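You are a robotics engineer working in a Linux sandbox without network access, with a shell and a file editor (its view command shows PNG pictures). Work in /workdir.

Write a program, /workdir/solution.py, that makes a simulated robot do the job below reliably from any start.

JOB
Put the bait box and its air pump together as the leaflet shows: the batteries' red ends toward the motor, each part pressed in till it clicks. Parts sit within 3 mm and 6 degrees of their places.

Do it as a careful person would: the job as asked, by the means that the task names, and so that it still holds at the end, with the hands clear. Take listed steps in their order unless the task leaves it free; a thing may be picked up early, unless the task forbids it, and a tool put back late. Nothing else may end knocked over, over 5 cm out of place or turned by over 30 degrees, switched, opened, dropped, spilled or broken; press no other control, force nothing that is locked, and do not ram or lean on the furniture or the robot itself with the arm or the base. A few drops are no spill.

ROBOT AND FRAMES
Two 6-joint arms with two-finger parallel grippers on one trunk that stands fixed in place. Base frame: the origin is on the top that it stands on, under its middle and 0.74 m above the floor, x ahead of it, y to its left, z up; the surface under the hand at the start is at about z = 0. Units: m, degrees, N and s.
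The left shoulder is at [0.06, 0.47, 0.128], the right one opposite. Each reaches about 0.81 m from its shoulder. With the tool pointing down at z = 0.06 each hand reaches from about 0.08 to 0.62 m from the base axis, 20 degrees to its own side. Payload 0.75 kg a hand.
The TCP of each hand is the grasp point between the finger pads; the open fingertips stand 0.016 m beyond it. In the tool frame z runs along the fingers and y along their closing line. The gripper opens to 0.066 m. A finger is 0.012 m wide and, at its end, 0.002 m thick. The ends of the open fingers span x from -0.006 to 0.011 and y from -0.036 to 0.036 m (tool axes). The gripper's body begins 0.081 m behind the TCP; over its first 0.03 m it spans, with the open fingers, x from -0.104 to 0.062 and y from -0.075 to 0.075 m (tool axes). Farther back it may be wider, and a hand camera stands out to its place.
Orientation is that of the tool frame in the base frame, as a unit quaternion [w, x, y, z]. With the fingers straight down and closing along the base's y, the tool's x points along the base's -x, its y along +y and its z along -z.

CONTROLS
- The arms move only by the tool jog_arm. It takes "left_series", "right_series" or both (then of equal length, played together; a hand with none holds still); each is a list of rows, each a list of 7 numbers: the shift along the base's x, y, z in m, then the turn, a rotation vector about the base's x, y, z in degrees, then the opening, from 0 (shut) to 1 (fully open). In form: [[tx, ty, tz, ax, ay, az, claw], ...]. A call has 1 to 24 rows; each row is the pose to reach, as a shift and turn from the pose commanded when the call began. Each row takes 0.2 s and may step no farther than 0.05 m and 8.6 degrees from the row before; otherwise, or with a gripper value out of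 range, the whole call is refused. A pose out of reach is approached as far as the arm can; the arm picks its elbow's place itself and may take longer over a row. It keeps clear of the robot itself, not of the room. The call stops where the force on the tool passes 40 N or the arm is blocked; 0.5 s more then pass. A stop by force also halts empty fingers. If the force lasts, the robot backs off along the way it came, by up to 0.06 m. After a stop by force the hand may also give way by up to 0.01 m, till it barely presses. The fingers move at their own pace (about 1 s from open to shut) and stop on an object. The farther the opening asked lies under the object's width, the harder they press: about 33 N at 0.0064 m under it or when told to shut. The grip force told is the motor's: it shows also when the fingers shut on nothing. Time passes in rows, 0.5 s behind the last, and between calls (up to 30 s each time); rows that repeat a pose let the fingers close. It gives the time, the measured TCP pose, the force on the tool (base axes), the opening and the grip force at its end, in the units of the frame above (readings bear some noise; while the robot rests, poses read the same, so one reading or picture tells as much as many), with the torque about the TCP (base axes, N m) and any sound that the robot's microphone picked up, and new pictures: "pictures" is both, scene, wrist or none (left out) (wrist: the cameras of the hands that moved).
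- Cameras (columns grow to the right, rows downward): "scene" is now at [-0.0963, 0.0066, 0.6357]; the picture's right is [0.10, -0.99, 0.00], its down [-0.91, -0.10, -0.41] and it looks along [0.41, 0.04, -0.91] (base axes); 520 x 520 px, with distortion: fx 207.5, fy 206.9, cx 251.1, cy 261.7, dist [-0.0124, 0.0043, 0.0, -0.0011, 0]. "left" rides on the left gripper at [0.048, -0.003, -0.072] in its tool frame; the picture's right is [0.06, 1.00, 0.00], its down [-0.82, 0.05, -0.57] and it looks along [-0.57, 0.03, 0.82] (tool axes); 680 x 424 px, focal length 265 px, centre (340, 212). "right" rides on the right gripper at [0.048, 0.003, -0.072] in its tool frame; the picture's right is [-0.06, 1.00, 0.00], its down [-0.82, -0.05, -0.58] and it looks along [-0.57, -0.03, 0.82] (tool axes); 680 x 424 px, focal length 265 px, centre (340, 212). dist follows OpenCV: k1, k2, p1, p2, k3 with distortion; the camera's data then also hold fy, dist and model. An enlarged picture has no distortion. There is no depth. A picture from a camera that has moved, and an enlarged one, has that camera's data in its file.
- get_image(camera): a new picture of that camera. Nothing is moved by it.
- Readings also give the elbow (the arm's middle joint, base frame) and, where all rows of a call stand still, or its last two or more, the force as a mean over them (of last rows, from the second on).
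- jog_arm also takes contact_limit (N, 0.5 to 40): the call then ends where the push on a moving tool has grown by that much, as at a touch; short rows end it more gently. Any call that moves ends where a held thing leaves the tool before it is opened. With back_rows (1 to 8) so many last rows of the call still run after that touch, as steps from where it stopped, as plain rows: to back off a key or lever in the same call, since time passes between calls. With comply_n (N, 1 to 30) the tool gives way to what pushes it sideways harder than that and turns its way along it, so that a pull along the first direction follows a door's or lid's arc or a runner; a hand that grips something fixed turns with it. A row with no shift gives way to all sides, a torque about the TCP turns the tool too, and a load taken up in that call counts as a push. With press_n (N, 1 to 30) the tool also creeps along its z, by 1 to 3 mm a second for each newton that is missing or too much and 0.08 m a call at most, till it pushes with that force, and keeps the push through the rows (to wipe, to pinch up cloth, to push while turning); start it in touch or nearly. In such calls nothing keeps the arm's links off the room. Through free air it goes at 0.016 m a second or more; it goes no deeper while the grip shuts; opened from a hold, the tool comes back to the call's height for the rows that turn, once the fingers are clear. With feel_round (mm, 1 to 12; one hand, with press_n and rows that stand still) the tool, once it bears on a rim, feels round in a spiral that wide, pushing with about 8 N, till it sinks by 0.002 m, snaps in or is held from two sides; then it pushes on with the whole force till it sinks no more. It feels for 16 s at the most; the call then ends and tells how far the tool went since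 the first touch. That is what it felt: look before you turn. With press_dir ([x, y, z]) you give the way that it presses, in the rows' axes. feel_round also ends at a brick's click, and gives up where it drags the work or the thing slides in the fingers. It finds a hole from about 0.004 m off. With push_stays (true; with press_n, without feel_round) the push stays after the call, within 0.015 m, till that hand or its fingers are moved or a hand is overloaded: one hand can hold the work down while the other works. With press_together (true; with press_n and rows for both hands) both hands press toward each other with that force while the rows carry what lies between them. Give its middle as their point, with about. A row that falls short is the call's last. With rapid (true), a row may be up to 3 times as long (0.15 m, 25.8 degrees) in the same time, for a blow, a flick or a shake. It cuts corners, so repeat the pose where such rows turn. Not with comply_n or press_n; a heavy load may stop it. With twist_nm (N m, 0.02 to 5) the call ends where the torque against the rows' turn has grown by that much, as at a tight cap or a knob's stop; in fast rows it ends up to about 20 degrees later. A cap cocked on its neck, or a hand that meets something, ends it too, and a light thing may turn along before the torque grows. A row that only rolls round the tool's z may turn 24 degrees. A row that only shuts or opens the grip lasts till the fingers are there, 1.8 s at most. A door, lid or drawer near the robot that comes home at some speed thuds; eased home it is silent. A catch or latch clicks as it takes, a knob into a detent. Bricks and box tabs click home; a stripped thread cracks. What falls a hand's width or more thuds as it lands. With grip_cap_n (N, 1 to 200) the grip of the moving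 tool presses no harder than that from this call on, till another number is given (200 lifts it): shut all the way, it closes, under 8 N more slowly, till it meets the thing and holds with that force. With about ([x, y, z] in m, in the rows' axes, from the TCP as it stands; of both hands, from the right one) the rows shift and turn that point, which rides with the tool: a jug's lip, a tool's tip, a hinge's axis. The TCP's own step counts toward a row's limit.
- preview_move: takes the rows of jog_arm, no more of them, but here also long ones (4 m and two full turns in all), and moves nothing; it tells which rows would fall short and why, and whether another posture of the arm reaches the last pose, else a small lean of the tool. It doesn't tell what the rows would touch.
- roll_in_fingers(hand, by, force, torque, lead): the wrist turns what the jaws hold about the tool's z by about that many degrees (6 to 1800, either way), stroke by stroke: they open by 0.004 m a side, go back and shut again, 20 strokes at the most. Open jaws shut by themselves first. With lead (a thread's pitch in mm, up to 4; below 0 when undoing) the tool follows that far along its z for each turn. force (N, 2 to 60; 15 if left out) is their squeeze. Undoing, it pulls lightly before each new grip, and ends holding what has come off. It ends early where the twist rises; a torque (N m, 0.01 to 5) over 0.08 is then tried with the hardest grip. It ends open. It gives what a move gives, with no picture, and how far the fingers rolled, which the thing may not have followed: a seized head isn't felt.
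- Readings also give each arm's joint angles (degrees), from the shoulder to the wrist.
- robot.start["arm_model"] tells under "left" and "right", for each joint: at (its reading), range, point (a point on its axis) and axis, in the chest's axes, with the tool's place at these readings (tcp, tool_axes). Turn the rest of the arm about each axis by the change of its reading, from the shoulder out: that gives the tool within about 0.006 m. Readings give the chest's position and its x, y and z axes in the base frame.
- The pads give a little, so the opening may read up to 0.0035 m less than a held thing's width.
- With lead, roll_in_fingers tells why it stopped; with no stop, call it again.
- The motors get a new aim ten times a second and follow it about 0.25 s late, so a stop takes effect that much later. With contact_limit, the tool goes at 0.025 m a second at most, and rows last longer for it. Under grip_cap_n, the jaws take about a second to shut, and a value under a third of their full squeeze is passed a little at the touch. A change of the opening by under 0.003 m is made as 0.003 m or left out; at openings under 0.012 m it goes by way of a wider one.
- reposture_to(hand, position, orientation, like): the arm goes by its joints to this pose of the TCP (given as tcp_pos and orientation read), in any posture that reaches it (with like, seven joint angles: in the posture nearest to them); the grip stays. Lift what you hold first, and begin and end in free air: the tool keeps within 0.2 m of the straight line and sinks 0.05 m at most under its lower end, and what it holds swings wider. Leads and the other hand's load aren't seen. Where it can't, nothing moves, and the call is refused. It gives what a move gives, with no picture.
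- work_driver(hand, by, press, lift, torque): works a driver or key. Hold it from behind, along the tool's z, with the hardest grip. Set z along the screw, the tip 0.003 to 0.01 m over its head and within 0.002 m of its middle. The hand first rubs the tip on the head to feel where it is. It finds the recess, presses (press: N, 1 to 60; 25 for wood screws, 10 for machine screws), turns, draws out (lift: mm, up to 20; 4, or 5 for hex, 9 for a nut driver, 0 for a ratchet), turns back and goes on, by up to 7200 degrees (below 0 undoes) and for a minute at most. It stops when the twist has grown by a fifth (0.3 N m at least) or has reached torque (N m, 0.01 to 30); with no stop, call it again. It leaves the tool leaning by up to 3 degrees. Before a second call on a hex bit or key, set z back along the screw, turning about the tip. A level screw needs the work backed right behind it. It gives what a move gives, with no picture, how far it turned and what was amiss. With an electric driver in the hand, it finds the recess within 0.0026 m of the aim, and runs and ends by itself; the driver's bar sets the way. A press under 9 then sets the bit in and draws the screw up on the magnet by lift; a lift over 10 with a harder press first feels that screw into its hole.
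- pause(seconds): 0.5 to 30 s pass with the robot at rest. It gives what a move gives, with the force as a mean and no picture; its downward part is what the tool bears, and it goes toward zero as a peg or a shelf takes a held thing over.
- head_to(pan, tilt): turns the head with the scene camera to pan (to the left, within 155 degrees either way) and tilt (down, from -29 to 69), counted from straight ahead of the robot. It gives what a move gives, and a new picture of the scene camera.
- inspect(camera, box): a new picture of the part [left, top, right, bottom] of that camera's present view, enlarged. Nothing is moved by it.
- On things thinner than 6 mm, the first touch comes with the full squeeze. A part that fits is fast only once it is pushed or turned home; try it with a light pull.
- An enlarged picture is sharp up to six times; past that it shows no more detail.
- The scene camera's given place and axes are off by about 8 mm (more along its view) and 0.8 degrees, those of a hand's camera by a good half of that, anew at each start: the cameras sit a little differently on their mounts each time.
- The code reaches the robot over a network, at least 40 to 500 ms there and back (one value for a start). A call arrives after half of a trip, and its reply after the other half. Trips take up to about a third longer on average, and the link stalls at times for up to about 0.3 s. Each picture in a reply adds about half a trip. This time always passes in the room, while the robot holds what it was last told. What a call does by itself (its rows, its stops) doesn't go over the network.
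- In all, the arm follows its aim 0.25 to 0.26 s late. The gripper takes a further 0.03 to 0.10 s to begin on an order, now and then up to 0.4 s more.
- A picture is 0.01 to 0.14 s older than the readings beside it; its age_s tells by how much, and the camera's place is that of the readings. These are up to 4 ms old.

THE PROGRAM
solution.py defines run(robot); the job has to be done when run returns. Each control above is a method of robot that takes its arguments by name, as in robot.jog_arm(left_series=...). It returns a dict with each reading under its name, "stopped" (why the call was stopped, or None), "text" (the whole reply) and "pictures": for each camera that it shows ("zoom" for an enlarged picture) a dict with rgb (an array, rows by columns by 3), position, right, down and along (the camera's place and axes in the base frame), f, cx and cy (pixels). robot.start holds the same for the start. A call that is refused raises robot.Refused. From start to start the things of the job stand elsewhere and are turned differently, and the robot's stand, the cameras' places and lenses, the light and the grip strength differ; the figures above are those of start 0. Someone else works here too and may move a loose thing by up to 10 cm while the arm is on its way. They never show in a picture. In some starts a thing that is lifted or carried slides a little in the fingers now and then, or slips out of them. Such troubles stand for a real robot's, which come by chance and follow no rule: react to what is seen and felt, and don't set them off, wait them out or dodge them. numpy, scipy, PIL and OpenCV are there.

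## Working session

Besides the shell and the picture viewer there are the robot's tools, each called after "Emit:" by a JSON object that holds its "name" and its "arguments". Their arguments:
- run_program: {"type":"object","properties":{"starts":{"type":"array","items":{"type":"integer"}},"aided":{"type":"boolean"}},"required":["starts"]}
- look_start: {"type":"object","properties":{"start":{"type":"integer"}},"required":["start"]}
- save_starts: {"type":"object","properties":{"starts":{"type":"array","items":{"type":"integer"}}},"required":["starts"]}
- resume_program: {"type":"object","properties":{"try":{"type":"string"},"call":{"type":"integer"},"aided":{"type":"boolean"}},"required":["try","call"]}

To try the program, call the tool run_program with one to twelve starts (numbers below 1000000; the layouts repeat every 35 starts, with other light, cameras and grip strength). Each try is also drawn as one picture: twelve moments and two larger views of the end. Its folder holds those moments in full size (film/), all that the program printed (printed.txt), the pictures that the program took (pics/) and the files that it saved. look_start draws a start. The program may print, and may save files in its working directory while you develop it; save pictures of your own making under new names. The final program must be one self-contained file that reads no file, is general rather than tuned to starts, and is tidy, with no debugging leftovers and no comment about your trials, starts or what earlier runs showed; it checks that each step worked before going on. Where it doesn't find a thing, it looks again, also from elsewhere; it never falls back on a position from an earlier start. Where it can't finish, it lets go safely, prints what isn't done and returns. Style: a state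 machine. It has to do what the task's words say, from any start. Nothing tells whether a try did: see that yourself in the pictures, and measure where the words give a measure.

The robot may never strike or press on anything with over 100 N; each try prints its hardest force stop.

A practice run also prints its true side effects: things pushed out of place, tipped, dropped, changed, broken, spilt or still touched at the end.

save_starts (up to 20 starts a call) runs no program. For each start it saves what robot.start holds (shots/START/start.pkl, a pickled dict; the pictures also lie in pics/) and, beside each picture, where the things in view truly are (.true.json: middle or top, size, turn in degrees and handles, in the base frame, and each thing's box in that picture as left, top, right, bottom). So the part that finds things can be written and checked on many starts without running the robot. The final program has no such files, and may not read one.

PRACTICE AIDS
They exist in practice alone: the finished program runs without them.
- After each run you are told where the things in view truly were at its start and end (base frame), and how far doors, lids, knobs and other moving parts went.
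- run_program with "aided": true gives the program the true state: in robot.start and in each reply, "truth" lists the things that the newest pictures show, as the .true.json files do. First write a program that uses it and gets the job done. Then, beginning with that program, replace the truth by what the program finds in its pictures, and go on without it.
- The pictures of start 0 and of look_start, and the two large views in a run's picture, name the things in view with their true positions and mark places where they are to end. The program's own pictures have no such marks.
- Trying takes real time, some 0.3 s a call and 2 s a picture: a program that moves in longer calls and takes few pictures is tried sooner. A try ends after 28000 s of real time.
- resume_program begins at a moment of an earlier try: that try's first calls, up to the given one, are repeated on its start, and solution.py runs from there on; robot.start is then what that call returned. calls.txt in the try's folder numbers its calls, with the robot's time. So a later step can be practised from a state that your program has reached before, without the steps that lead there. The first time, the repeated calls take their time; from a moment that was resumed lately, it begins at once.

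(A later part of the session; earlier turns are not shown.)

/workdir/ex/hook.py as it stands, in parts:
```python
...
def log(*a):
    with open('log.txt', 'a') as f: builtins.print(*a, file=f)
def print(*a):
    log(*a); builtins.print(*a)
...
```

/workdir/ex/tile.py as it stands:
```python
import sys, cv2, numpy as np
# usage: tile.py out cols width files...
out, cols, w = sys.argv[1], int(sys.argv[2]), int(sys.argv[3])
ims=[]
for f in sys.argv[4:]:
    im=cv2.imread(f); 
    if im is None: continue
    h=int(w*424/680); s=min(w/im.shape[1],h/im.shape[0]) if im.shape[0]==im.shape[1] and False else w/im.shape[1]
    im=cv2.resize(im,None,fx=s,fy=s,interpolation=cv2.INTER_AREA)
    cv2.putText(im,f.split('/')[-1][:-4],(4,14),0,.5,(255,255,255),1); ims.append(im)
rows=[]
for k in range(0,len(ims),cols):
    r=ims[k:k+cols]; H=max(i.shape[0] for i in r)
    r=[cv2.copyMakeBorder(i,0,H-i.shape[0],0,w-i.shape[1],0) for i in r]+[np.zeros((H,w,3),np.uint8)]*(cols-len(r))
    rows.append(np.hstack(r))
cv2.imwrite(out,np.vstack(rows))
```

Emit:
{"name": "run_program", "arguments": {"starts": [1,3,5,6,7,8,9,10,11,12,13,14], "aided": true}}

```text
start 1: the program ran to its end; ended at 921 s after 933 calls; force stops 0; side effects: none; picture: runs/017_start1/film.png
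truly, at the start (base frame, m): bait box middle [0.268, 0.05, 0.043], turned 169.0 degrees; bait box lid middle [0.135, 0.281, 0.019], turned 13.0 degrees; air pump middle [0.106, -0.173, 0.02], turned 136.0 degrees; battery middle [0.266, -0.082, 0.013], turned -34.0 degrees; battery middle [0.336, -0.116, 0.013], turned -77.0 degrees; battery cover middle [0.354, 0.352, 0.017], turned 32.0 degrees; air pipe middle [0.316, -0.303, 0.077], turned -75.0 degrees; hatch plug middle [0.093, -0.019, 0.015], turned 103.0 degrees; bait box leaflet middle [0.532, 0.021, 0.133], turned -88.0 degrees; parts stand middle [0.269, -0.263, 0.025], turned -75.0 degrees
truly, at the end (base frame, m): bait box middle [0.267, 0.044, 0.043], turned 170.0 degrees; bait box lid middle [0.267, 0.044, 0.097], turned -10.0 degrees; air pump middle [0.274, 0.082, 0.12], turned -10.0 degrees; battery middle [0.266, -0.082, 0.013], turned -34.0 degrees; battery middle [0.166, -0.113, 0.013], turned 90.0 degrees; battery cover middle [0.354, 0.352, 0.017], turned 32.0 degrees; air pipe middle [0.316, -0.303, 0.077], turned -75.0 degrees; hatch plug middle [0.093, -0.019, 0.015], turned 103.0 degrees; parts stand middle [0.269, -0.263, 0.025], turned -75.0 degrees
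Not clicked in: battery, battery, cover, pipe, plug. Last trouble: the battery caught on an edge.
| lid(l0) refit- search | lid(l0) insert insert insert refit- search | pump(l21) insert press | battery(r21) refit- refit- !the right arm stopped in row 1 (right hand): the held thing left the t! recover search | battery(r21) insert refit- refit- insert refit- refit- insert refit- refit- insert refit- refit- insert refit- refit- insert refit- refit- insert refit- refit- insert refit- refit- insert refit- refit- insert refit- refit- insert refit- refit- insert refit- refit- insert refit- refit- insert refit- refit- insert refit- refit- insert refit- refit- insert refit- refit- insert refit- refit- insert refit- refit- insert refit- refit- !the box has gone! recover search insert refit- refit- insert refit- refit- insert refit- refit- insert refit- refit- finish set_down finish calls 933

start 3: the program ran to its end; ended at 1027 s after 979 calls; force stops 0; side effects: none; picture: runs/017_start3/film.png
truly, at the start (base frame, m): bait box middle [0.171, 0.145, 0.043], turned 15.0 degrees; bait box lid middle [0.316, 0.411, 0.019], turned 131.0 degrees; air pump middle [0.144, -0.232, 0.02], turned -109.0 degrees; battery middle [0.156, -0.02, 0.013], turned 73.0 degrees; battery middle [0.374, -0.072, 0.013], turned 9.0 degrees; battery cover middle [0.364, 0.202, 0.017], turned -25.0 degrees; air pipe middle [0.364, -0.225, 0.077], turned -71.0 degrees; hatch plug middle [0.282, -0.007, 0.015], turned 77.0 degrees; bait box leaflet middle [0.554, 0.0, 0.133], turned -91.0 degrees; parts stand middle [0.314, -0.189, 0.025], turned -71.0 degrees
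truly, at the end (base frame, m): bait box middle [0.151, 0.097, 0.043], turned 14.0 degrees; bait box lid middle [0.151, 0.097, 0.097], turned -166.0 degrees; air pump middle [0.16, 0.061, 0.12], turned -166.0 degrees; battery middle [0.156, -0.02, 0.013], turned 73.0 degrees; battery middle [0.117, -0.11, 0.013], turned -31.0 degrees; battery cover middle [0.364, 0.202, 0.017], turned -25.0 degrees; air pipe middle [0.364, -0.225, 0.077], turned -71.0 degrees; hatch plug middle [0.282, -0.007, 0.015], turned 77.0 degrees; parts stand middle [0.314, -0.189, 0.025], turned -71.0 degrees
Not clicked in: battery, battery, cover, pipe, plug. Last trouble: the battery caught on an edge.
| box(l0) set_down | lid(l1) insert | pump(r17) insert insert press | battery(r19) insert refit- refit- insert refit- refit- insert refit- refit- insert refit- refit- insert refit- refit- insert refit- refit- insert refit- refit- insert refit- refit- insert refit- refit- insert refit- refit- insert refit- refit- insert refit- refit- insert refit- refit- insert refit- refit- insert refit- refit- insert refit- refit- insert refit- refit- insert refit- refit- insert refit- refit- insert refit- refit- insert refit- refit- insert refit- refit- insert refit- refit- insert refit- refit- finish set_down finish calls 979

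start 5: the program ran to its end; ended at 791 s after 598 calls; force stops 0; side effects: none; picture: runs/017_start5/film.png
truly, at the start (base frame, m): bait box middle [0.305, -0.041, 0.043], turned -4.0 degrees; bait box lid middle [0.137, 0.2, 0.019], turned -108.0 degrees; air pump middle [0.082, -0.161, 0.02], turned 29.0 degrees; battery middle [0.23, -0.219, 0.013], turned 111.0 degrees; battery middle [0.467, -0.093, 0.013], turned -175.0 degrees; battery cover middle [0.575, 0.292, 0.017], turned 36.0 degrees; air pipe middle [0.406, -0.307, 0.077], turned -107.0 degrees; hatch plug middle [0.34, 0.162, 0.015], turned -15.0 degrees; parts stand middle [0.386, -0.249, 0.025], turned -107.0 degrees; bait box leaflet middle [0.633, -0.066, 0.133], turned -94.0 degrees
truly, at the end (base frame, m): bait box middle [0.312, -0.045, 0.043], turned -3.0 degrees; bait box lid middle [0.312, -0.045, 0.097], turned 177.0 degrees; air pump middle [0.31, -0.082, 0.12], turned 177.0 degrees; battery cover middle [0.332, -0.084, 0.119], turned -3.0 degrees; air pipe middle [0.485, -0.31, 0.008], turned 4.0 degrees; hatch plug middle [0.34, 0.162, 0.015], turned -15.0 degrees; parts stand middle [0.387, -0.25, 0.025], turned -106.0 degrees
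Not clicked in: pipe, plug. Last trouble: the right arm fell short.
| lid(l2) insert | pump(r17) insert press | battery(r0) insert refit- refit- | battery(r23) set_down refit+ | battery(r0) insert refit- refit- | cover(l4) set_down | cover(r1) insert | pipe(r0) insert !the box has gone! recover search !the right arm stopped in row 6 (right hand): the held thing left the t! recover search !the right arm fell short! recover search !the left arm fell short! recover search !the left arm fell short! recover search !the left arm fell short! recover search !the left arm fell short! recover search !the left arm fell short! recover search !the right arm fell short! recover finish calls 598

start 6: the program ran to its end; ended at 637 s after 568 calls; force stops 0; side effects: none; picture: runs/017_start6/film.png
truly, at the start (base frame, m): bait box middle [0.337, 0.016, 0.043], turned 85.0 degrees; bait box lid middle [0.221, 0.273, 0.019], turned 147.0 degrees; air pump middle [0.239, -0.216, 0.02], turned -170.0 degrees; battery middle [0.152, -0.109, 0.013], turned -89.0 degrees; battery middle [0.499, 0.144, 0.013], turned -4.0 degrees; battery cover middle [0.442, 0.437, 0.017], turned 144.0 degrees; air pipe middle [0.466, -0.261, 0.077], turned -69.0 degrees; hatch plug middle [0.419, 0.248, 0.015], turned 85.0 degrees; parts stand middle [0.414, -0.227, 0.025], turned -69.0 degrees; bait box leaflet middle [0.649, 0.04, 0.133], turned -90.0 degrees
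truly, at the end (base frame, m): bait box middle [0.334, 0.012, 0.043], turned 84.0 degrees; bait box lid middle [0.334, 0.012, 0.097], turned -96.0 degrees; air pump middle [0.372, 0.008, 0.12], turned -96.0 degrees; battery cover middle [0.374, 0.03, 0.119], turned -95.0 degrees; air pipe middle [0.333, -0.049, 0.094], turned -96.0 degrees; hatch plug middle [0.314, 0.066, 0.1], turned -71.0 degrees; parts stand middle [0.415, -0.227, 0.025], turned -68.0 degrees
All parts are clicked in.
| lid(l2) insert | pump(r22) set_down | pump(r2) insert press | battery(l5) insert | battery(r2) insert | cover(l5) insert press | pipe(r7) insert refit- refit- refit- | plug(l20) insert finish calls 568

start 7: the program ran to its end; ended at 812 s after 637 calls; force stops 0; side effects: none; picture: runs/017_start7/film.png
truly, at the start (base frame, m): bait box middle [0.293, -0.008, 0.043], turned -88.0 degrees; bait box lid middle [0.278, 0.303, 0.019], turned 94.0 degrees; air pump middle [0.172, -0.208, 0.02], turned 23.0 degrees; battery middle [0.164, -0.015, 0.013], turned -55.0 degrees; battery middle [0.466, 0.051, 0.013], turned 44.0 degrees; battery cover middle [0.459, 0.198, 0.017], turned -175.0 degrees; air pipe middle [0.407, -0.238, 0.077], turned -62.0 degrees; hatch plug middle [0.492, -0.029, 0.015], turned 76.0 degrees; parts stand middle [0.353, -0.211, 0.025], turned -62.0 degrees; bait box leaflet middle [0.65, 0.039, 0.133], turned -92.0 degrees
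truly, at the end (base frame, m): bait box middle [0.297, -0.01, 0.043], turned -88.0 degrees; bait box lid middle [0.297, -0.01, 0.097], turned -88.0 degrees; air pump middle [0.335, -0.008, 0.12], turned -88.0 degrees; battery middle [0.315, 0.18, 0.013], turned 180.0 degrees; battery middle [0.466, 0.051, 0.013], turned 44.0 degrees; battery cover middle [0.459, 0.198, 0.017], turned -175.0 degrees; air pipe middle [0.407, -0.238, 0.077], turned -62.0 degrees; hatch plug middle [0.492, -0.029, 0.015], turned 76.0 degrees; parts stand middle [0.353, -0.211, 0.025], turned -62.0 degrees
Not clicked in: battery, battery, cover, pipe, plug. Last trouble: the battery caught on an edge.
| lid(l2) insert | pump(r19) set_down | pump(r2) insert | battery(l16) insert insert insert insert insert refit- insert refit- insert insert insert refit- insert insert insert refit- insert insert insert insert refit- insert refit- insert refit- refit- insert refit- insert refit- refit- insert refit- insert insert refit- insert finish set_down refit+ finish calls 637

start 8: the program ran to its end; ended at 550 s after 524 calls; force stops 0; side effects: none; picture: runs/017_start8/film.png
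truly, at the start (base frame, m): bait box middle [0.217, -0.062, 0.043], turned 144.0 degrees; bait box lid middle [0.207, 0.217, 0.019], turned -23.0 degrees; air pump middle [0.211, -0.273, 0.02], turned 171.0 degrees; battery middle [0.498, -0.137, 0.013], turned -27.0 degrees; battery middle [0.439, -0.065, 0.013], turned -156.0 degrees; battery cover middle [0.521, 0.218, 0.017], turned 175.0 degrees; air pipe middle [0.444, -0.351, 0.077], turned -96.0 degrees; hatch plug middle [0.461, 0.09, 0.015], turned -83.0 degrees; parts stand middle [0.414, -0.297, 0.025], turned -96.0 degrees
truly, at the end (base frame, m): bait box middle [0.218, -0.063, 0.043], turned 143.0 degrees; bait box lid middle [0.218, -0.063, 0.097], turned -37.0 degrees; air pump middle [0.24, -0.033, 0.12], turned -37.0 degrees; battery cover middle [0.223, -0.02, 0.119], turned 143.0 degrees; air pipe middle [0.269, -0.096, 0.094], turned -37.0 degrees; hatch plug middle [0.161, -0.053, 0.1], turned -119.0 degrees; parts stand middle [0.415, -0.298, 0.025], turned -96.0 degrees
All parts are clicked in.
| lid(l9) insert | pump(r24) set_down | pump(l23) insert press | battery(r3) insert | battery(r1) insert refit- | cover(l4) insert refit- refit- refit- refit- refit- | pipe(r3) insert | plug(l35) insert refit- refit- finish calls 524

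start 9: the program ran to its end; ended at 1197 s after 892 calls; force stops 0; side effects: none; picture: runs/017_start9/film.png
truly, at the start (base frame, m): bait box middle [0.214, 0.046, 0.043], turned 163.0 degrees; bait box lid middle [0.569, 0.378, 0.019], turned 8.0 degrees; air pump middle [0.219, -0.122, 0.02], turned -162.0 degrees; battery middle [0.285, -0.405, 0.013], turned 4.0 degrees; battery middle [0.455, -0.084, 0.013], turned -51.0 degrees; battery cover middle [0.43, 0.052, 0.017], turned 77.0 degrees; air pipe middle [0.415, -0.288, 0.077], turned -108.0 degrees; hatch plug middle [0.324, 0.187, 0.015], turned 175.0 degrees; parts stand middle [0.396, -0.229, 0.025], turned -108.0 degrees; bait box leaflet middle [0.649, 0.04, 0.133], turned -90.0 degrees
truly, at the end (base frame, m): bait box middle [0.212, 0.049, 0.043], turned 164.0 degrees; bait box lid middle [0.212, 0.049, 0.097], turned 164.0 degrees; air pump middle [0.201, 0.013, 0.12], turned 163.0 degrees; battery cover middle [0.222, 0.006, 0.119], turned 163.0 degrees; air pipe middle [0.153, 0.062, 0.094], turned 163.0 degrees; hatch plug middle [0.269, 0.059, 0.1], turned -110.0 degrees; parts stand middle [0.397, -0.229, 0.025], turned -107.0 degrees
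All parts are clicked in.
| lid(l1) insert | pump(r24) set_down | pump(r18) !the right arm stopped in row 5 (right hand): the held thing left the t! recover search | pump(l19) set_down | pump(l0) insert press | battery(r0) insert refit- refit- | battery(r0) !the right arm stopped in row 5 (right hand): the held thing left the t! recover search | battery(r0) insert refit- | cover(l2) insert insert refit- insert refit- insert insert insert insert insert insert insert | pipe(r4) insert | plug(l20) insert finish calls 892

start 10: the program ran to its end; ended at 820 s after 509 calls; force stops 0; side effects: none; picture: runs/017_start10/film.png
truly, at the start (base frame, m): bait box middle [0.175, -0.002, 0.043], turned -86.0 degrees; bait box lid middle [0.396, 0.105, 0.019], turned 78.0 degrees; air pump middle [0.123, -0.225, 0.02], turned 54.0 degrees; battery middle [0.373, -0.325, 0.013], turned -98.0 degrees; battery middle [0.404, -0.242, 0.013], turned 159.0 degrees; battery cover middle [0.513, 0.267, 0.017], turned 175.0 degrees; air pipe middle [0.468, -0.168, 0.077], turned -80.0 degrees; hatch plug middle [0.401, 0.404, 0.015], turned 164.0 degrees; parts stand middle [0.424, -0.125, 0.025], turned -80.0 degrees; bait box leaflet middle [0.636, 0.003, 0.133], turned -87.0 degrees
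truly, at the end (base frame, m): bait box middle [0.171, -0.01, 0.043], turned -87.0 degrees; bait box lid middle [0.171, -0.01, 0.097], turned -87.0 degrees; air pump middle [0.209, -0.008, 0.12], turned -87.0 degrees; battery cover middle [0.207, 0.014, 0.119], turned 93.0 degrees; air pipe middle [0.179, -0.071, 0.094], turned -87.0 degrees; hatch plug middle [0.142, 0.04, 0.1], turned 138.0 degrees; parts stand middle [0.425, -0.124, 0.025], turned -79.0 degrees
All parts are clicked in.
| lid(l0) insert | pump(r19) set_down | pump(r1) insert press | battery(r1) insert refit- refit- | battery(r7) insert insert | cover(l0) insert | pipe(r2) insert refit- | plug(l30) insert finish calls 509

start 11: the program ran to its end; ended at 700 s after 467 calls; force stops 0; side effects: none; picture: runs/017_start11/film.png
truly, at the start (base frame, m): bait box middle [0.203, 0.109, 0.043], turned -18.0 degrees; bait box lid middle [0.477, 0.46, 0.019], turned 153.0 degrees; air pump middle [0.174, -0.336, 0.02], turned 142.0 degrees; battery middle [0.134, -0.063, 0.013], turned -78.0 degrees; battery middle [0.315, -0.082, 0.013], turned -157.0 degrees; battery cover middle [0.421, 0.174, 0.017], turned 41.0 degrees; air pipe middle [0.393, -0.296, 0.077], turned -112.0 degrees; hatch plug middle [0.357, 0.286, 0.015], turned -121.0 degrees; parts stand middle [0.38, -0.236, 0.025], turned -112.0 degrees
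truly, at the end (base frame, m): bait box middle [0.199, 0.104, 0.043], turned -20.0 degrees; bait box lid middle [0.199, 0.104, 0.097], turned -20.0 degrees; air pump middle [0.212, 0.14, 0.12], turned -19.0 degrees; battery cover middle [0.191, 0.147, 0.119], turned -20.0 degrees; air pipe middle [0.258, 0.088, 0.094], turned -19.0 degrees; hatch plug middle [0.141, 0.097, 0.1], turned 159.0 degrees; parts stand middle [0.378, -0.238, 0.025], turned -111.0 degrees
All parts are clicked in.
| lid(l0) insert | pump(r18) refit- search | pump(r24) set_down | pump(l21) insert | battery(l0) insert | battery(r0) set_down refit+ | battery(l0) insert | cover(l1) insert | pipe(r11) refit- insert | plug(l30) insert refit- refit- finish calls 467

start 12: the program ran to its end; ended at 566 s after 434 calls; force stops 0; side effects: none; picture: runs/017_start12/film.png
truly, at the start (base frame, m): bait box middle [0.222, 0.022, 0.043], turned -7.0 degrees; bait box lid middle [0.176, 0.257, 0.019], turned 66.0 degrees; air pump middle [0.22, -0.244, 0.02], turned 85.0 degrees; battery middle [0.391, -0.121, 0.013], turned 171.0 degrees; battery middle [0.251, -0.107, 0.013], turned 32.0 degrees; battery cover middle [0.411, 0.128, 0.017], turned -152.0 degrees; air pipe middle [0.449, -0.294, 0.077], turned -71.0 degrees; hatch plug middle [0.43, -0.041, 0.015], turned 75.0 degrees; parts stand middle [0.399, -0.258, 0.025], turned -71.0 degrees; bait box leaflet middle [0.649, 0.04, 0.133], turned -90.0 degrees
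truly, at the end (base frame, m): bait box middle [0.222, 0.021, 0.043], turned -7.0 degrees; bait box lid middle [0.222, 0.021, 0.097], turned 173.0 degrees; air pump middle [0.217, -0.016, 0.12], turned 173.0 degrees; battery cover middle [0.239, -0.019, 0.119], turned -7.0 degrees; air pipe middle [0.449, -0.294, 0.077], turned -71.0 degrees; hatch plug middle [0.43, -0.041, 0.015], turned 75.0 degrees; parts stand middle [0.399, -0.258, 0.025], turned -71.0 degrees
Not clicked in: pipe, plug. Last trouble: no hand can bring the pipe to its place.
| lid(l5) refit- search | lid(l4) insert refit+ refit+ refit+ !the box has gone! recover search insert | pump(r19) !the right arm stopped in row 5 (right hand): the held thing left the t! recover search | pump(r19) set_down | pump(r0) insert refit- refit- press | battery(r0) insert refit- refit- | battery(r16) set_down refit+ | battery(r0) insert refit- refit- | cover(l2) insert refit- refit- refit- finish calls 434

start 13: the program ran to its end; ended at 716 s after 579 calls; force stops 0; side effects: none; picture: runs/017_start13/film.png
truly, at the start (base frame, m): bait box middle [0.193, 0.001, 0.043], turned 0.0 degrees; bait box lid middle [0.254, 0.228, 0.019], turned 74.0 degrees; air pump middle [0.152, -0.161, 0.02], turned -21.0 degrees; battery middle [0.257, -0.288, 0.013], turned -48.0 degrees; battery middle [0.338, 0.029, 0.013], turned 175.0 degrees; battery cover middle [0.445, -0.017, 0.017], turned 141.0 degrees; air pipe middle [0.455, -0.206, 0.077], turned -79.0 degrees; hatch plug middle [0.425, 0.12, 0.015], turned 111.0 degrees; parts stand middle [0.411, -0.163, 0.025], turned -79.0 degrees; bait box leaflet middle [0.649, 0.04, 0.133], turned -90.0 degrees
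truly, at the end (base frame, m): bait box middle [0.191, -0.001, 0.043], turned 3.0 degrees; bait box lid middle [0.191, -0.001, 0.097], turned -177.0 degrees; air pump middle [0.193, -0.039, 0.12], turned -177.0 degrees; battery cover middle [0.215, -0.038, 0.119], turned -177.0 degrees; air pipe middle [0.131, -0.009, 0.094], turned -177.0 degrees; hatch plug middle [0.242, 0.028, 0.1], turned 174.0 degrees; parts stand middle [0.413, -0.163, 0.025], turned -78.0 degrees
All parts are clicked in.
| lid(l1) insert | pump(r25) set_down | pump(r17) insert | battery(r0) insert refit- refit- | battery(r0) insert refit- refit- | cover(l7) refit- insert refit- refit- refit- insert refit- refit- refit- | pipe(r0) insert | pipe(r4) insert refit+ | plug(l30) insert finish calls 579

start 14: the program ran to its end; ended at 676 s after 507 calls; force stops 0; side effects: none; picture: runs/017_start14/film.png
truly, at the start (base frame, m): bait box middle [0.197, 0.097, 0.043], turned 160.0 degrees; bait box lid middle [0.269, 0.344, 0.019], turned -12.0 degrees; air pump middle [0.32, -0.35, 0.02], turned 47.0 degrees; battery middle [0.415, -0.225, 0.013], turned 65.0 degrees; battery middle [0.406, 0.026, 0.013], turned -89.0 degrees; battery cover middle [0.504, 0.321, 0.017], turned 173.0 degrees; air pipe middle [0.324, -0.172, 0.077], turned -64.0 degrees; hatch plug middle [0.408, 0.143, 0.015], turned 74.0 degrees; parts stand middle [0.27, -0.143, 0.025], turned -63.0 degrees; bait box leaflet middle [0.655, 0.02, 0.133], turned -89.0 degrees
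truly, at the end (base frame, m): bait box middle [0.194, 0.096, 0.043], turned 160.0 degrees; bait box lid middle [0.194, 0.096, 0.097], turned -20.0 degrees; air pump middle [0.207, 0.132, 0.12], turned -20.0 degrees; battery cover middle [0.186, 0.139, 0.119], turned 160.0 degrees; air pipe middle [0.253, 0.08, 0.094], turned -19.0 degrees; hatch plug middle [0.136, 0.089, 0.1], turned 23.0 degrees; parts stand middle [0.271, -0.144, 0.025], turned -63.0 degrees
All parts are clicked in.
| lid(l0) insert | pump(r25) set_down | pump(l23) insert | battery(l5) insert refit- refit- | battery(r14) set_down refit+ | battery(l0) insert | cover(l1) insert | pipe(r11) refit- insert | plug(l20) insert refit- refit- finish calls 507
```

```bash
cd /workdir && cat > ex/lg.sh <<'E'
#!/bin/bash
# usage: lg.sh run_dir 'pattern' nth lines [looks]
L=runs/$1/log.txt; n=$(grep -n "$2" $L | sed -n "${3}p" | cut -d: -f1)
tail -n +$n $L | { if [ -z "$5" ]; then grep -v "^  look"; else cat; fi; } | cut -c1-${W:-170} | awk '/^    push/{if($2!="None")p=$0; c++; next} {if(c){print p " (" c ")"; c=0} print}' | head -$4
E
chmod +x ex/lg.sh; ex/lg.sh 017_start3 "== CARRY battery" 1 45 1
```

```text
== CARRY battery right call 219 t 298 dodge 
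== INSERT battery right call 222 t 307 dodge [0. 0. 0.]
  look 60 right: lid 1.00/335 d0.9,0.1 x0; pump 0.92/564 d0.3,0.1 x0; cove 1.00/136 d0.4,0.1 x0; plug 1.00/60 d1.4,0.1 x2; batt 0.85/143 d0.2,0.3 x0; pipe 0.73/32 d0.5,0.
  look 61 scene: box 0.99/245 d2.2,0.0 x0; lid 0.99/799 d0.5,0.0 x0; pump 0.94/695 d1.0,0.0 x0; cove 1.00/220 d1.6,0.0 x0; plug 0.95/155 d3.9,0.0 x1; batt 0.97/204 d0.6,0
  refit battery False [0. 0. 0. 0. 0. 0.]
  look 62 scene: 
  misfit [-2.9 -3.5 64.1] [ 0.  -2.8 -0. ] in hand [-0.3 -1.3 -0.6  0.2 -0.5  0.1] w 0.049
  settle 2 [ 1.7  4.  32.2 -3.8  1.9 -0.1] -> [-0.3 -0.8 -1.6 -0.1  0.  -0.1]
  look 63 right: lid 0.96/243 d0.8,0.2 x2; pump 0.97/547 d0.3,0.1 x0; cove 1.00/116 d0.8,0.1 x0; plug 0.86/76 d0.5,0.1 x1; batt 0.88/56 d0.4,0.1 x0; batt 0.84/143 d0.2,0.
  look 64 scene: box 0.96/249 d2.4,0.0 x0; lid 0.99/775 d0.6,0.0 x0; pump 0.95/628 d1.5,0.0 x0; cove 1.00/159 d0.8,0.0 x0; plug 1.00/122 d3.4,0.1 x1; batt 0.97/216 d0.5,0
  refit battery False [0. 0. 0. 0. 0. 0.]
  look 65 scene: 
  misfit [ 0.8  0.4 31. ] [-0.  -0.2 -0.1] in hand [-0.3 -1.2 -0.8  0.3 -0.4  0.1] w 0.049
  settle 7 [-0.8 -0.5  7.  -0.   0.2 -0.1] -> [-0.4 -0.9 -1.1 -0.3  0.1  0.2]
    push 6 [ 0.5  0.4  2.8  0.2 -0.1  0.1] [5.3, 15.7, 8.4] 0.049 (8)
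  look 66 right: lid 0.75/198 d0.5,0.1 x0; pump 0.92/451 d0.2,0.1 x0; cove 1.00/104 d0.4,0.0 x0; plug 0.88/84 d1.0,0.1 x1; batt 0.88/56 d0.0,0.0 x0; batt 0.93/143 d0.1,0.
  misfit [-0.8  0.2 17. ] [-0.   0.3 -0.1] in hand [-0.3 -1.3 -0.8  0.2 -0.4  0.2] w 0.049
== INSERT battery right call 245 t 329 dodge [1.6 0.  0. ]
  look 67 right: lid 0.97/295 d0.1,0.0 x0; pump 0.95/573 d0.2,0.0 x0; cove 1.00/148 d1.0,0.1 x1; plug 0.91/84 d0.8,0.1 x1; batt 0.80/32 d0.1,0.0 x0; batt 0.85/143 d0.1,0.
  look 68 scene: box 0.99/244 d1.1,0.0 x0; lid 0.99/788 d0.3,0.1 x0; pump 0.95/651 d1.4,0.0 x0; cove 1.00/180 d1.4,0.0 x0; plug 1.00/130 d3.3,0.1 x0; batt 0.97/201 d0.8,0
  refit battery False [0. 0. 0. 0. 0. 0.]
  look 69 scene: 
  misfit [-1.9  0.2 39. ] [-0.   0.6 -0.3] in hand [-0.3 -1.3 -0.7  0.3 -0.4  0.3] w 0.049
  settle 2 [ 3.3  0.8  7.   0.5 -0.5 -0.3] -> [ 0.2  0.4  0.   0.1 -0.3  0.1]
  look 70 right: lid 0.97/272 d0.4,0.1 x0; pump 0.97/542 d0.3,0.1 x0; cove 1.00/128 d0.8,0.1 x0; plug 0.91/80 d0.9,0.0 x1; batt 0.93/56 d0.1,0.0 x0; batt 0.90/150 d0.2,0.
  look 71 scene: box 1.00/249 d1.9,0.0 x0; lid 0.99/775 d0.3,0.0 x0; pump 0.94/615 d1.5,0.0 x0; cove 1.00/159 d0.8,0.0 x0; plug 1.00/122 d3.1,0.0 x0; batt 0.93/207 d1.0,0
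  refit battery False [0. 0. 0. 0. 0. 0.]
  look 72 scene: 
  misfit [ 1.2 -0.2 31.9] [-0.   0.2  0.1] in hand [-0.3 -1.2 -0.8  0.3 -0.3  0.3] w 0.049
  settle 2 [ 0.2  0.4  7.9  0.1 -0.2  0.1] -> [-0.3 -0.4 -0.4 -0.1 -0.  -0.1]
    push 6 [ 0.7  0.2  2.3  0.4  0.2 -0.3] [-1.2, -4.7, 7.2] 0.049 (7)
  look 73 right: lid 0.74/217 d0.4,0.1 x0; pump 0.95/469 d0.2,0.1 x0; cove 1.00/96 d0.4,0.1 x0; plug 0.96/88 d1.4,0.1 x2; batt 0.94/68 d0.2,0.0 x0; batt 0.94/139 d0.2,0.2
  misfit [ 0.8  0.5 16.6] [-0.  -0.3 -0.3] in hand [-0.3 -1.2 -1.   0.2 -0.3  0.2] w 0.049
== INSERT battery right call 262 t 345 dodge [-1.6  0.   0. ]
  look 74 right: lid 0.97/272 d0.2,0.1 x0; pump 0.97/560 d0.2,0.1 x0; cove 1.00/120 d0.1,0.0 x0; plug 0.90/76 d0.7,0.0 x0; batt 1.00/44 d0.1,0.0 x0; batt 0.82/137 d0.2,0.
  look 75 scene: box 0.99/248 d1.3,0.0 x0; lid 1.00/776 d0.3,0.0 x0; pump 0.95/657 d0.9,0.0 x0; cove 1.00/168 d1.1,0.0 x0; plug 1.00/120 d2.6,0.0 x0; batt 0.94/212 d1.1,0
  refit battery False [0. 0. 0. 0. 0. 0.]
  look 76 scene: 
  misfit [ 0.9  1.4 31.8] [-0.  -0.2 -0.2] in hand [-0.3 -1.2 -0.8  0.2 -0.3  0.2] w 0.049
  settle 2 [-2.2 -1.9 -0.2  0.   0.2 -0.2] -> [ 0.6  0.2 -0.2 -0.1  0.2 -0.1]
  look 77 right: lid 0.97/264 d0.6,0.1 x3; pump 0.97/538 d0.2,0.0 x0; cove 1.00/128 d0.3,0.0 x0; plug 1.00/88 d0.9,0.0 x0; batt 1.00/52 d0.1,0.0 x0; batt 0.84/135 d0.1,0.
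  look 78 scene: box 0.97/247 d1.7,0.0 x0; lid 0.99/777 d0.1,0.0 x0; pump 0.95/636 d1.8,0.0 x0; cove 1.00/170 d1.0,0.0 x0; plug 1.00/128 d2.8,0.0 x0; batt 0.96/201 d1.4,0
  refit battery False [0. 0. 0. 0. 0. 0.]
  look 79 scene: 
  misfit [-2.6  0.2 31.7] [ 0.  -0.3 -0.1] in hand [-0.3 -1.2 -0.8  0.2 -0.2  0.3] w 0.049
```

```bash
cd /workdir && for s in 3 1 7; do echo "--- $s"; grep "misfit" runs/017_start$s/log.txt | awk '{print}' | python3 -c "
import sys,re
for l in sys.stdin:
    v=re.findall(r'-?\d+\.?\d*',l); v=list(map(float,v))
    if 10<v[2]<22 and v[-1]>0.02 and (v[-1]>0.045 or v[-1]<0.03): print('(%.1f %.1f %.1f|%.0f %.0f %.0f)'%tuple(v[:6]),end=' ')
print(v[6:])
"; done; R=runs/017_start3; python3 ex/tile.py v/a.png 2 680 $R/o070.jpg $R/o073.jpg $R/o071.jpg
```

```text
--- 3
(-0.8 0.2 17.0|-0 0 -0) (0.8 0.5 16.6|-0 -0 -0) (-0.7 -1.7 16.9|-0 0 1) (-0.6 1.8 16.4|-0 1 -0) (-0.6 2.1 16.3|-0 1 0) (-0.4 -1.5 17.2|-0 -0 0) (1.1 2.7 16.9|-0 0 -1) (-0.9 -2.0 14.8|-0 0 0) (-0.6 -1.3 14.1|0 1 1) (2.7 -2.1 19.7|-0 0 -0) (-1.0 2.5 14.6|-0 0 -0) (-0.8 3.6 14.3|0 0 0) (-0.4 -0.6 14.6|-0 0 0) (0.0 0.1 14.9|-0 0 -0) (0.2 0.9 14.8|-0 0 -0) (-0.3 0.9 14.5|-0 0 -0) (-1.0 1.0 15.1|-0 -0 0) (-0.8 1.3 14.6|-0 0 1) (0.9 2.0 14.1|-0 -0 0) (0.8 2.4 14.0|-0 -0 -0) (-0.4 -1.6 14.6|-0 0 1) (-0.6 -2.0 14.8|-0 0 0) (2.6 2.2 19.4|-0 0 -0) (-1.0 -1.3 14.2|0 0 -0) (0.1 -0.9 14.5|0 0 0) (3.2 -3.1 19.3|-0 0 0) (-1.0 2.9 15.9|-0 -0 0) (-0.8 3.3 14.3|-0 0 0) (-0.5 0.5 14.0|-0 1 1) (0.2 1.0 14.0|0 1 0) (0.8 0.6 14.5|-0 -0 -0) (0.7 0.8 13.8|-0 0 -0) (-0.6 0.4 14.2|-0 -0 0) (-0.7 -0.3 14.1|-0 0 0) (0.1 0.9 14.2|-0 0 -0) (0.9 1.5 13.3|-0 -0 0) (-0.7 -1.8 13.9|-0 0 0) (-0.4 -1.5 14.0|-0 1 0) (3.2 3.1 19.0|-0 -0 0) [-0.3, -3.0, 2.2, 11.2, -0.6, -0.1, 0.049]
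--- 1
(-0.1 -0.1 17.3|0 0 -0) (0.5 -0.6 17.5|0 -1 1) (-0.9 -1.1 17.0|-0 0 -0) (-0.0 -1.7 17.4|-0 -0 0) (-0.3 -0.4 17.2|0 0 -0) (0.6 2.1 17.1|0 -1 1) (-2.2 -3.1 19.1|-0 0 0) (0.8 -3.4 17.5|0 -0 1) (-1.1 0.8 17.5|-0 -0 0) (0.6 0.8 17.1|0 -1 0) (0.6 1.9 17.3|0 -1 0) (-1.0 -0.3 17.0|0 0 -0) (0.7 2.0 17.8|0 -0 0) (0.6 -1.4 18.7|0 -0 0) (-0.0 2.0 17.9|-0 -0 0) (-1.0 -3.1 17.6|0 -0 -1) (3.0 -3.8 19.2|-0 -1 1) (-0.9 1.4 17.1|-0 0 -0) (-0.2 -0.4 17.5|0 0 0) (2.5 -0.4 19.3|0 -1 1) (0.4 -0.1 15.2|-0 -0 0) (0.2 0.1 15.2|-0 -0 0) (-0.7 -2.1 15.3|-0 -0 0) (-0.3 -2.4 15.3|-0 0 0) (0.5 1.5 15.1|0 -0 1) (0.3 0.4 14.6|-0 -1 2) [0.0, -0.7, 1.3, 0.9, 0.1, -0.1, 0.049]
--- 7
(-0.5 -0.3 18.4|-0 -0 0) (0.8 -0.1 17.4|0 -0 0) (-1.0 -0.7 18.5|-0 -0 -0) (-1.0 2.2 18.3|0 0 -0) (-0.5 -3.0 18.4|-0 0 -0) (2.0 1.0 19.4|-0 -0 -0) (-1.2 -3.1 18.7|0 -0 -0) (1.0 -2.2 19.1|0 -0 0) (-0.9 1.1 18.5|-0 0 -1) (0.8 -0.0 17.9|0 -0 -0) (0.8 0.3 19.2|0 -0 0) (-0.8 0.4 20.0|0 -0 -0) (-0.2 1.2 18.9|0 0 -0) (0.1 -1.3 19.0|0 -0 -0) (0.9 2.4 19.3|0 -0 0) (-1.3 -2.7 18.8|0 -0 -1) (0.8 -2.6 18.3|0 -0 0) (-2.6 2.0 21.0|0 -0 -0) (0.8 -0.0 18.0|0 -0 0) (0.7 0.8 18.4|0 0 0) (-0.8 -0.1 18.7|0 -0 -1) (-0.5 0.9 18.8|0 0 -0) (0.8 -1.9 18.0|0 -0 0) (1.0 1.2 19.3|-0 0 0) [-0.1, 1.3, -2.1, -0.6, -0.4, 0.0, 0.049]
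```

View /workdir/v/a.png

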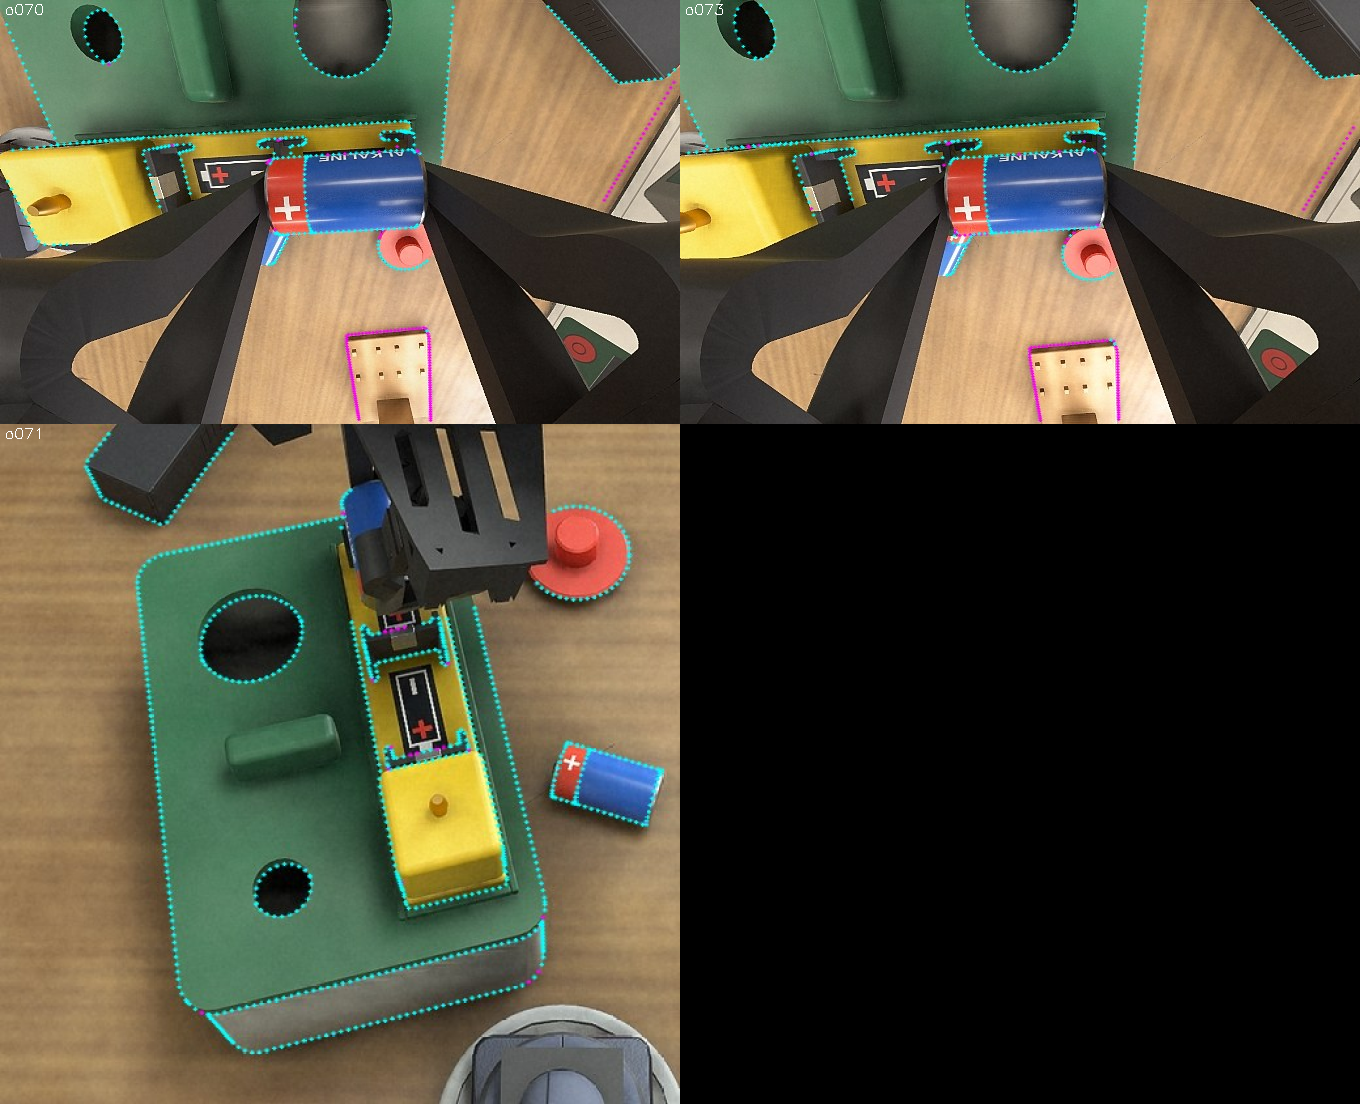

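```bash
cd /workdir && W=210 ex/lg.sh 017_start5 "== TAKE.* pipe\|== TAKE pipe" 1 52 1 | grep -v settle
```

```text
== TAKE pipe right call 406 t 482 dodge 
  hold 0 from [ 376 -294    8]/[  -2    2 -106] to [248  -4  24]/[  0   0 177] seat
  look 98 right: box 0.69/216 d2.3,0.3 x1; lid 1.00/108 d1.4,0.2 x4; pump 0.83/60 d1.9,0.1 x1; pipe 0.92/228 d0.7,0.1 x0
  look 99 right: box 0.73/120 d1.3,0.1 x1; pipe 0.91/208 d0.2,0.1 x0
  look 100 right: box 0.72/176 d2.9,0.3 x4; lid 0.97/140 d2.4,0.3 x5; pipe 0.98/168 d16.5,5.6 x9
== CARRY pipe right call 419 t 496 dodge 
== INSERT pipe right call 422 t 504 dodge [0. 0. 0.]
  look 101 right: box 0.77/224 d1.3,0.2 x1; lid 0.97/620 d0.4,0.1 x0; pump 1.00/380 d0.9,0.1 x1; cove 0.92/296 d1.6,1.2 x5; pipe 0.98/176 d13.3,4.9 x2
  look 102 scene: box 0.96/269 d4.4,0.0 x1; lid 0.99/724 d2.2,0.1 x0; pump 0.96/258 d0.1,0.0 x0; cove 0.68/115 d0.9,0.1 x0; pipe 0.92/358 d8.7,3.6 x12
  misfit [ 1.2 -5.2 96. ] [2.9 1.  0.4] in hand [-0.4  5.  13.4 -6.6 -0.8  0.2] w 0.0127
  look 103 right: box 0.66/164 d1.6,0.4 x5; lid 0.97/608 d0.8,0.1 x3; pump 1.00/356 d0.7,0.1 x0; cove 0.99/312 d0.7,0.4 x1; pipe 0.87/160 d0.9,0.1 x0
  look 104 scene: box 0.97/272 d4.3,0.0 x1; lid 1.00/695 d2.2,0.1 x1; pump 0.96/258 d0.3,0.0 x0; cove 0.63/87 d1.0,0.1 x0; pipe 0.92/368 d2.4,0.2 x1
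  misfit [ 0.8  0.1 84.2] [-0.  -0.3  0.5] in hand [-0.3  4.9 13.1 -6.6 -0.7  0.2] w 0.0127
    push 2.3 [ 0.1 -0.4 -2.1 -0.3  0.1  0.1] [7.3, 13.2, 4.7] 0.0127 (9)
  look 105 right: box 0.69/200 d1.0,0.0 x0; lid 0.99/564 d0.8,0.2 x1; pump 0.99/328 d0.6,0.1 x0; cove 1.00/316 d0.3,0.1 x0; pipe 0.93/172 d2.9,1.4 x0
  misfit [-0.6 -0.7 56. ] [ 1.4 -0.3 -0. ] in hand [-0.3  5.7 12.6 -7.9 -0.5  0.3] w 0.0127
  look 106 right: box 0.85/204 d0.2,0.1 x0; lid 0.99/504 d0.5,0.1 x1; pump 0.96/319 d0.4,0.1 x0; cove 0.94/293 d0.2,0.2 x0; pipe 0.96/172 d0.8,0.3 x0
  look 107 scene: box 0.98/272 d4.1,0.0 x1; lid 0.99/621 d2.0,0.1 x0; pump 0.94/224 d0.4,0.0 x0; pipe 0.98/288 d4.1,1.4 x3
  misfit [-0.   0.3 22.7] [-1.4  0.3  0.1] in hand [-0.3  5.2 13.2 -6.9 -0.6  0.3] w 0.0127
    push 1.1 [ 0.1  0.2 -0.9  0.1 -0.1  0.1] [1.2, 2.1, 4.4] 0.0127 (7)
  look 108 right: box 0.80/240 d0.5,0.0 x0; lid 1.00/411 d0.3,0.1 x0; pump 0.97/295 d0.6,0.0 x0; cove 0.92/274 d0.3,0.1 x0; pipe 0.91/160 d1.9,0.9 x0
  misfit [-0.2 -0.3  3.9] [ 0.8 -0.   0. ] in hand [-0.3  5.8 13.  -7.7 -0.4  0.4] w 0.0127
    push 25.7 [-0.4 -0.3  0.4  0.2 -0.1  0.4] [-0.8, -2.1, 19.5] 0.0127 (12)
  look 109 right: box 0.61/176 d2.7,1.3 x4; NO-lid 1.00/408 d2.8,1.1 x43; NO-pump 0.95/297 d3.1,1.1 x36; cove 0.87/258 d2.4,0.8 x25; pipe 0.89/160 d3.1,1.2 x0
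  TROUBLE the box has gone
== RECOVER pipe right call 471 t 544 dodge 
== CARRY pipe right call 472 t 546 dodge 
== SEARCH pipe right call 472 t 546 dodge 
  locate box False 0.0s
  look 110 right: 
  call 474 t548 {} stopped: stopped in row 6 (right hand): the held thing left the tool; the commanded pose is now the measured one {'stopped in row 6 (right hand)': 'the held thing left the tool; the commanded
  TROUBLE the right arm stopped in row 6 (right hand): the held thing left the tool; the commanded pose is now the measured one
== RECOVER pipe right call 474 t 548 dodge 
== SEARCH pipe right call 476 t 551 dodge 
  locate box False 0.9s
  look 111 right: 
  locate pipe False 2.6s
  look 112 right: 
  look 113 scene: plug 1.00/208 d2.9,0.0 x1
  look 114 scene: plug 1.00/208 d2.8,0.0 x1
  look 115 scene: 
  locate box [313 -41   2]/[ 0  0 -2] 0.7s
  look 116 scene: lid 0.98/840 d1.6,0.1 x0
  locate pipe False 1.0s
  look 117 scene: 
  locate pipe False 0.1s
```

```bash
cd /workdir && W=210 ex/lg.sh 017_start12 "== TAKE lid" 1 62 1 | grep -v "settle\|scene: $\|left: $"
```

```text
== TAKE lid left call 22 t 44 dodge 
  hold 5 from [174 246   0]/[ 0  0 67] to [221  10  79]/[ 0  0 -6] seat
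  look 21 left: box 0.77/68 d1.8,0.2 x0; NO-lid 0.01/3 d1.3,0.1 x2
  refit lid False [0. 0. 0. 0. 0. 0.]
== CHOOSE lid left call 27 t 70 dodge 
== SEARCH lid left call 27 t 70 dodge 
  locate lid False 0.7s
  look 24 scene: box 1.00/800 d3.2,0.1 x2; pump 0.96/320 d1.3,0.0 x0; cove 1.00/348 d2.1,0.1 x0; plug 1.00/228 d4.8,0.1 x1; batt 0.94/176 d0.5,0.1 x0; batt 0.74/148 d0.3,0.1 x0
  look 25 scene: box 1.00/108 d2.5,0.0 x0; cove 1.00/232 d1.4,0.0 x0
  look 26 scene: box 1.00/160 d2.9,0.0 x0; pump 0.94/644 d2.8,0.1 x0; plug 1.00/44 d1.1,0.0 x0; batt 0.89/168 d0.8,0.0 x0; batt 0.84/168 d2.4,0.2 x1; pipe 0.99/368 d0.3,0.1 x0
  locate lid [269 211   0]/[ 0  0 67] 1.6s
  look 27 scene: lid 0.96/864 d2.5,0.7 x12
  locate lid [269 211   0]/[ 0  0 67] 5.2s
  TRUTH bait box [222  22  43] y-7 t0; bait box lid [270 223  19] y66 t0; air pump [ 220 -244   20] y85 t90; battery [ 391 -121   13] y171 t0; battery [ 251 -107   13] y32 t0; battery cover [411 128  17] y-152 
== CHOOSE lid left call 34 t 80 dodge 
== TAKE lid left call 34 t 80 dodge 
  hold 4 from [269 211   0]/[ 0  0 67] to [221  10  79]/[ 0  0 -6] seat
  look 29 left: NO-box 0.36/32 d4.0,0.6 x6; lid 0.99/495 d1.9,1.1 x9; cove 1.00/336 d1.3,0.1 x2
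  look 30 left: NO-box 0.00/0 d0.0,0.0 x0; lid 0.97/378 d1.0,0.5 x5; cove 0.96/212 d1.3,0.0 x0
  look 31 left: lid 0.95/233 d1.3,0.6 x0; cove 0.95/140 d1.6,0.2 x2
== CARRY lid left call 45 t 109 dodge 
== INSERT lid left call 47 t 114 dodge [0. 0. 0.]
  look 32 left: NO-box 0.47/28 d1.0,0.1 x0; lid 0.95/233 d0.1,0.1 x0; NO-pump 0.97/232 d12.6,0.9 x35
  look 33 scene: box 0.96/329 d3.3,0.1 x3; NO-lid 0.99/620 d10.0,0.5 x40; cove 1.00/103 d0.8,0.0 x0; batt 0.93/137 d0.3,0.1 x0; batt 0.85/171 d2.7,0.1 x1
  refit lid True [ 9.5 -3.7  1.6 -0.2 -0.7  0.1]
  look 34 scene: lid 1.00/620 d0.1,0.1 x0
  misfit [11.3 -3.3 55.1] [0.6 0.7 0.3] in hand [-10.5   2.2  -1.6   0.3   0.6  -0. ] w 0.0132
  look 35 left: NO-lid 0.91/224 d10.2,0.8 x44; NO-pump 0.91/292 d12.8,0.9 x43
  refit lid True [-9.6  3.7 -1.7  0.4  0.6 -0.1]
  look 36 left: lid 0.92/226 d0.1,0.1 x0
  look 37 scene: NO-box 0.60/263 d3.2,0.1 x2; NO-lid 0.51/308 d6.7,0.3 x20; NO-batt 0.45/16 d0.3,0.0 x0; batt 0.88/135 d1.4,0.1 x0
  refit lid True [ 9.6 -3.4  1.8 -0.3 -0.7  0.2]
  look 38 scene: lid 1.00/573 d0.0,0.0 x0
  TROUBLE the box has gone
== RECOVER lid left call 54 t 119 dodge 
== CARRY lid left call 55 t 122 dodge 
== SEARCH lid left call 55 t 122 dodge 
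  locate box False 0.1s
  look 40 scene: pump 0.96/312 d1.8,0.0 x0; cove 0.93/356 d2.3,0.1 x0; plug 1.00/228 d4.7,0.1 x1; batt 0.89/168 d0.3,0.1 x0; batt 0.76/152 d2.5,0.0 x0
  look 41 scene: lid 0.99/444 d12.8,2.7 x18; cove 1.00/228 d1.2,0.0 x0
  look 42 scene: pump 0.94/644 d3.1,0.1 x0; plug 1.00/44 d1.0,0.0 x0; batt 0.89/168 d0.9,0.0 x0; batt 0.76/152 d1.7,0.0 x0; pipe 0.99/364 d0.2,0.1 x0
  locate box [222  10   0]/[  0   0 173] 0.7s
  look 43 scene: box 0.99/796 d3.5,0.1 x1
  TRUTH bait box [222  22  43] y-7 t0; bait box lid [274 472 280] y89 t12; air pump [ 220 -244   20] y85 t90; battery [ 391 -121   13] y171 t0; battery [ 251 -107   13] y32 t0; battery cover [411 128  17] y-152
== CARRY lid left call 61 t 129 dodge 
== INSERT lid left call 64 t 137 dodge [0. 0. 0.]
  look 44 left: box 0.68/60 d6.5,0.7 x19; lid 0.98/244 d7.3,0.7 x20; cove 1.00/128 d0.7,0.1 x0
  look 45 scene: box 1.00/356 d4.2,0.0 x2; lid 0.99/499 d2.0,0.7 x6; batt 0.90/169 d0.9,0.0 x0; batt 0.85/173 d2.7,0.1 x0
  misfit [-11.8   2.7  55. ] [-1.4 -1.2  0.3] in hand [-1.2 -1.1  0.3  2.2 -0.1 -0. ] w 0.0132
  look 46 left: lid 0.97/240 d0.5,0.1 x0
  look 47 scene: box 0.99/303 d4.5,0.0 x2; lid 0.98/517 d0.4,0.1 x0; batt 0.85/140 d0.2,0.0 x0; batt 0.90/160 d2.2,0.0 x0
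  misfit [-0.8 -0.3 17.1] [-0.3 -0.2  0. ] in hand [-1.1 -0.9  0.5  2.2 -0.1 -0. ] w 0.0132
    push 6 [-0.9 -0.6  0.1 -0.4 -0.   0.2] [2.1, -10.6, 12.6] 0.0132 (9)
```

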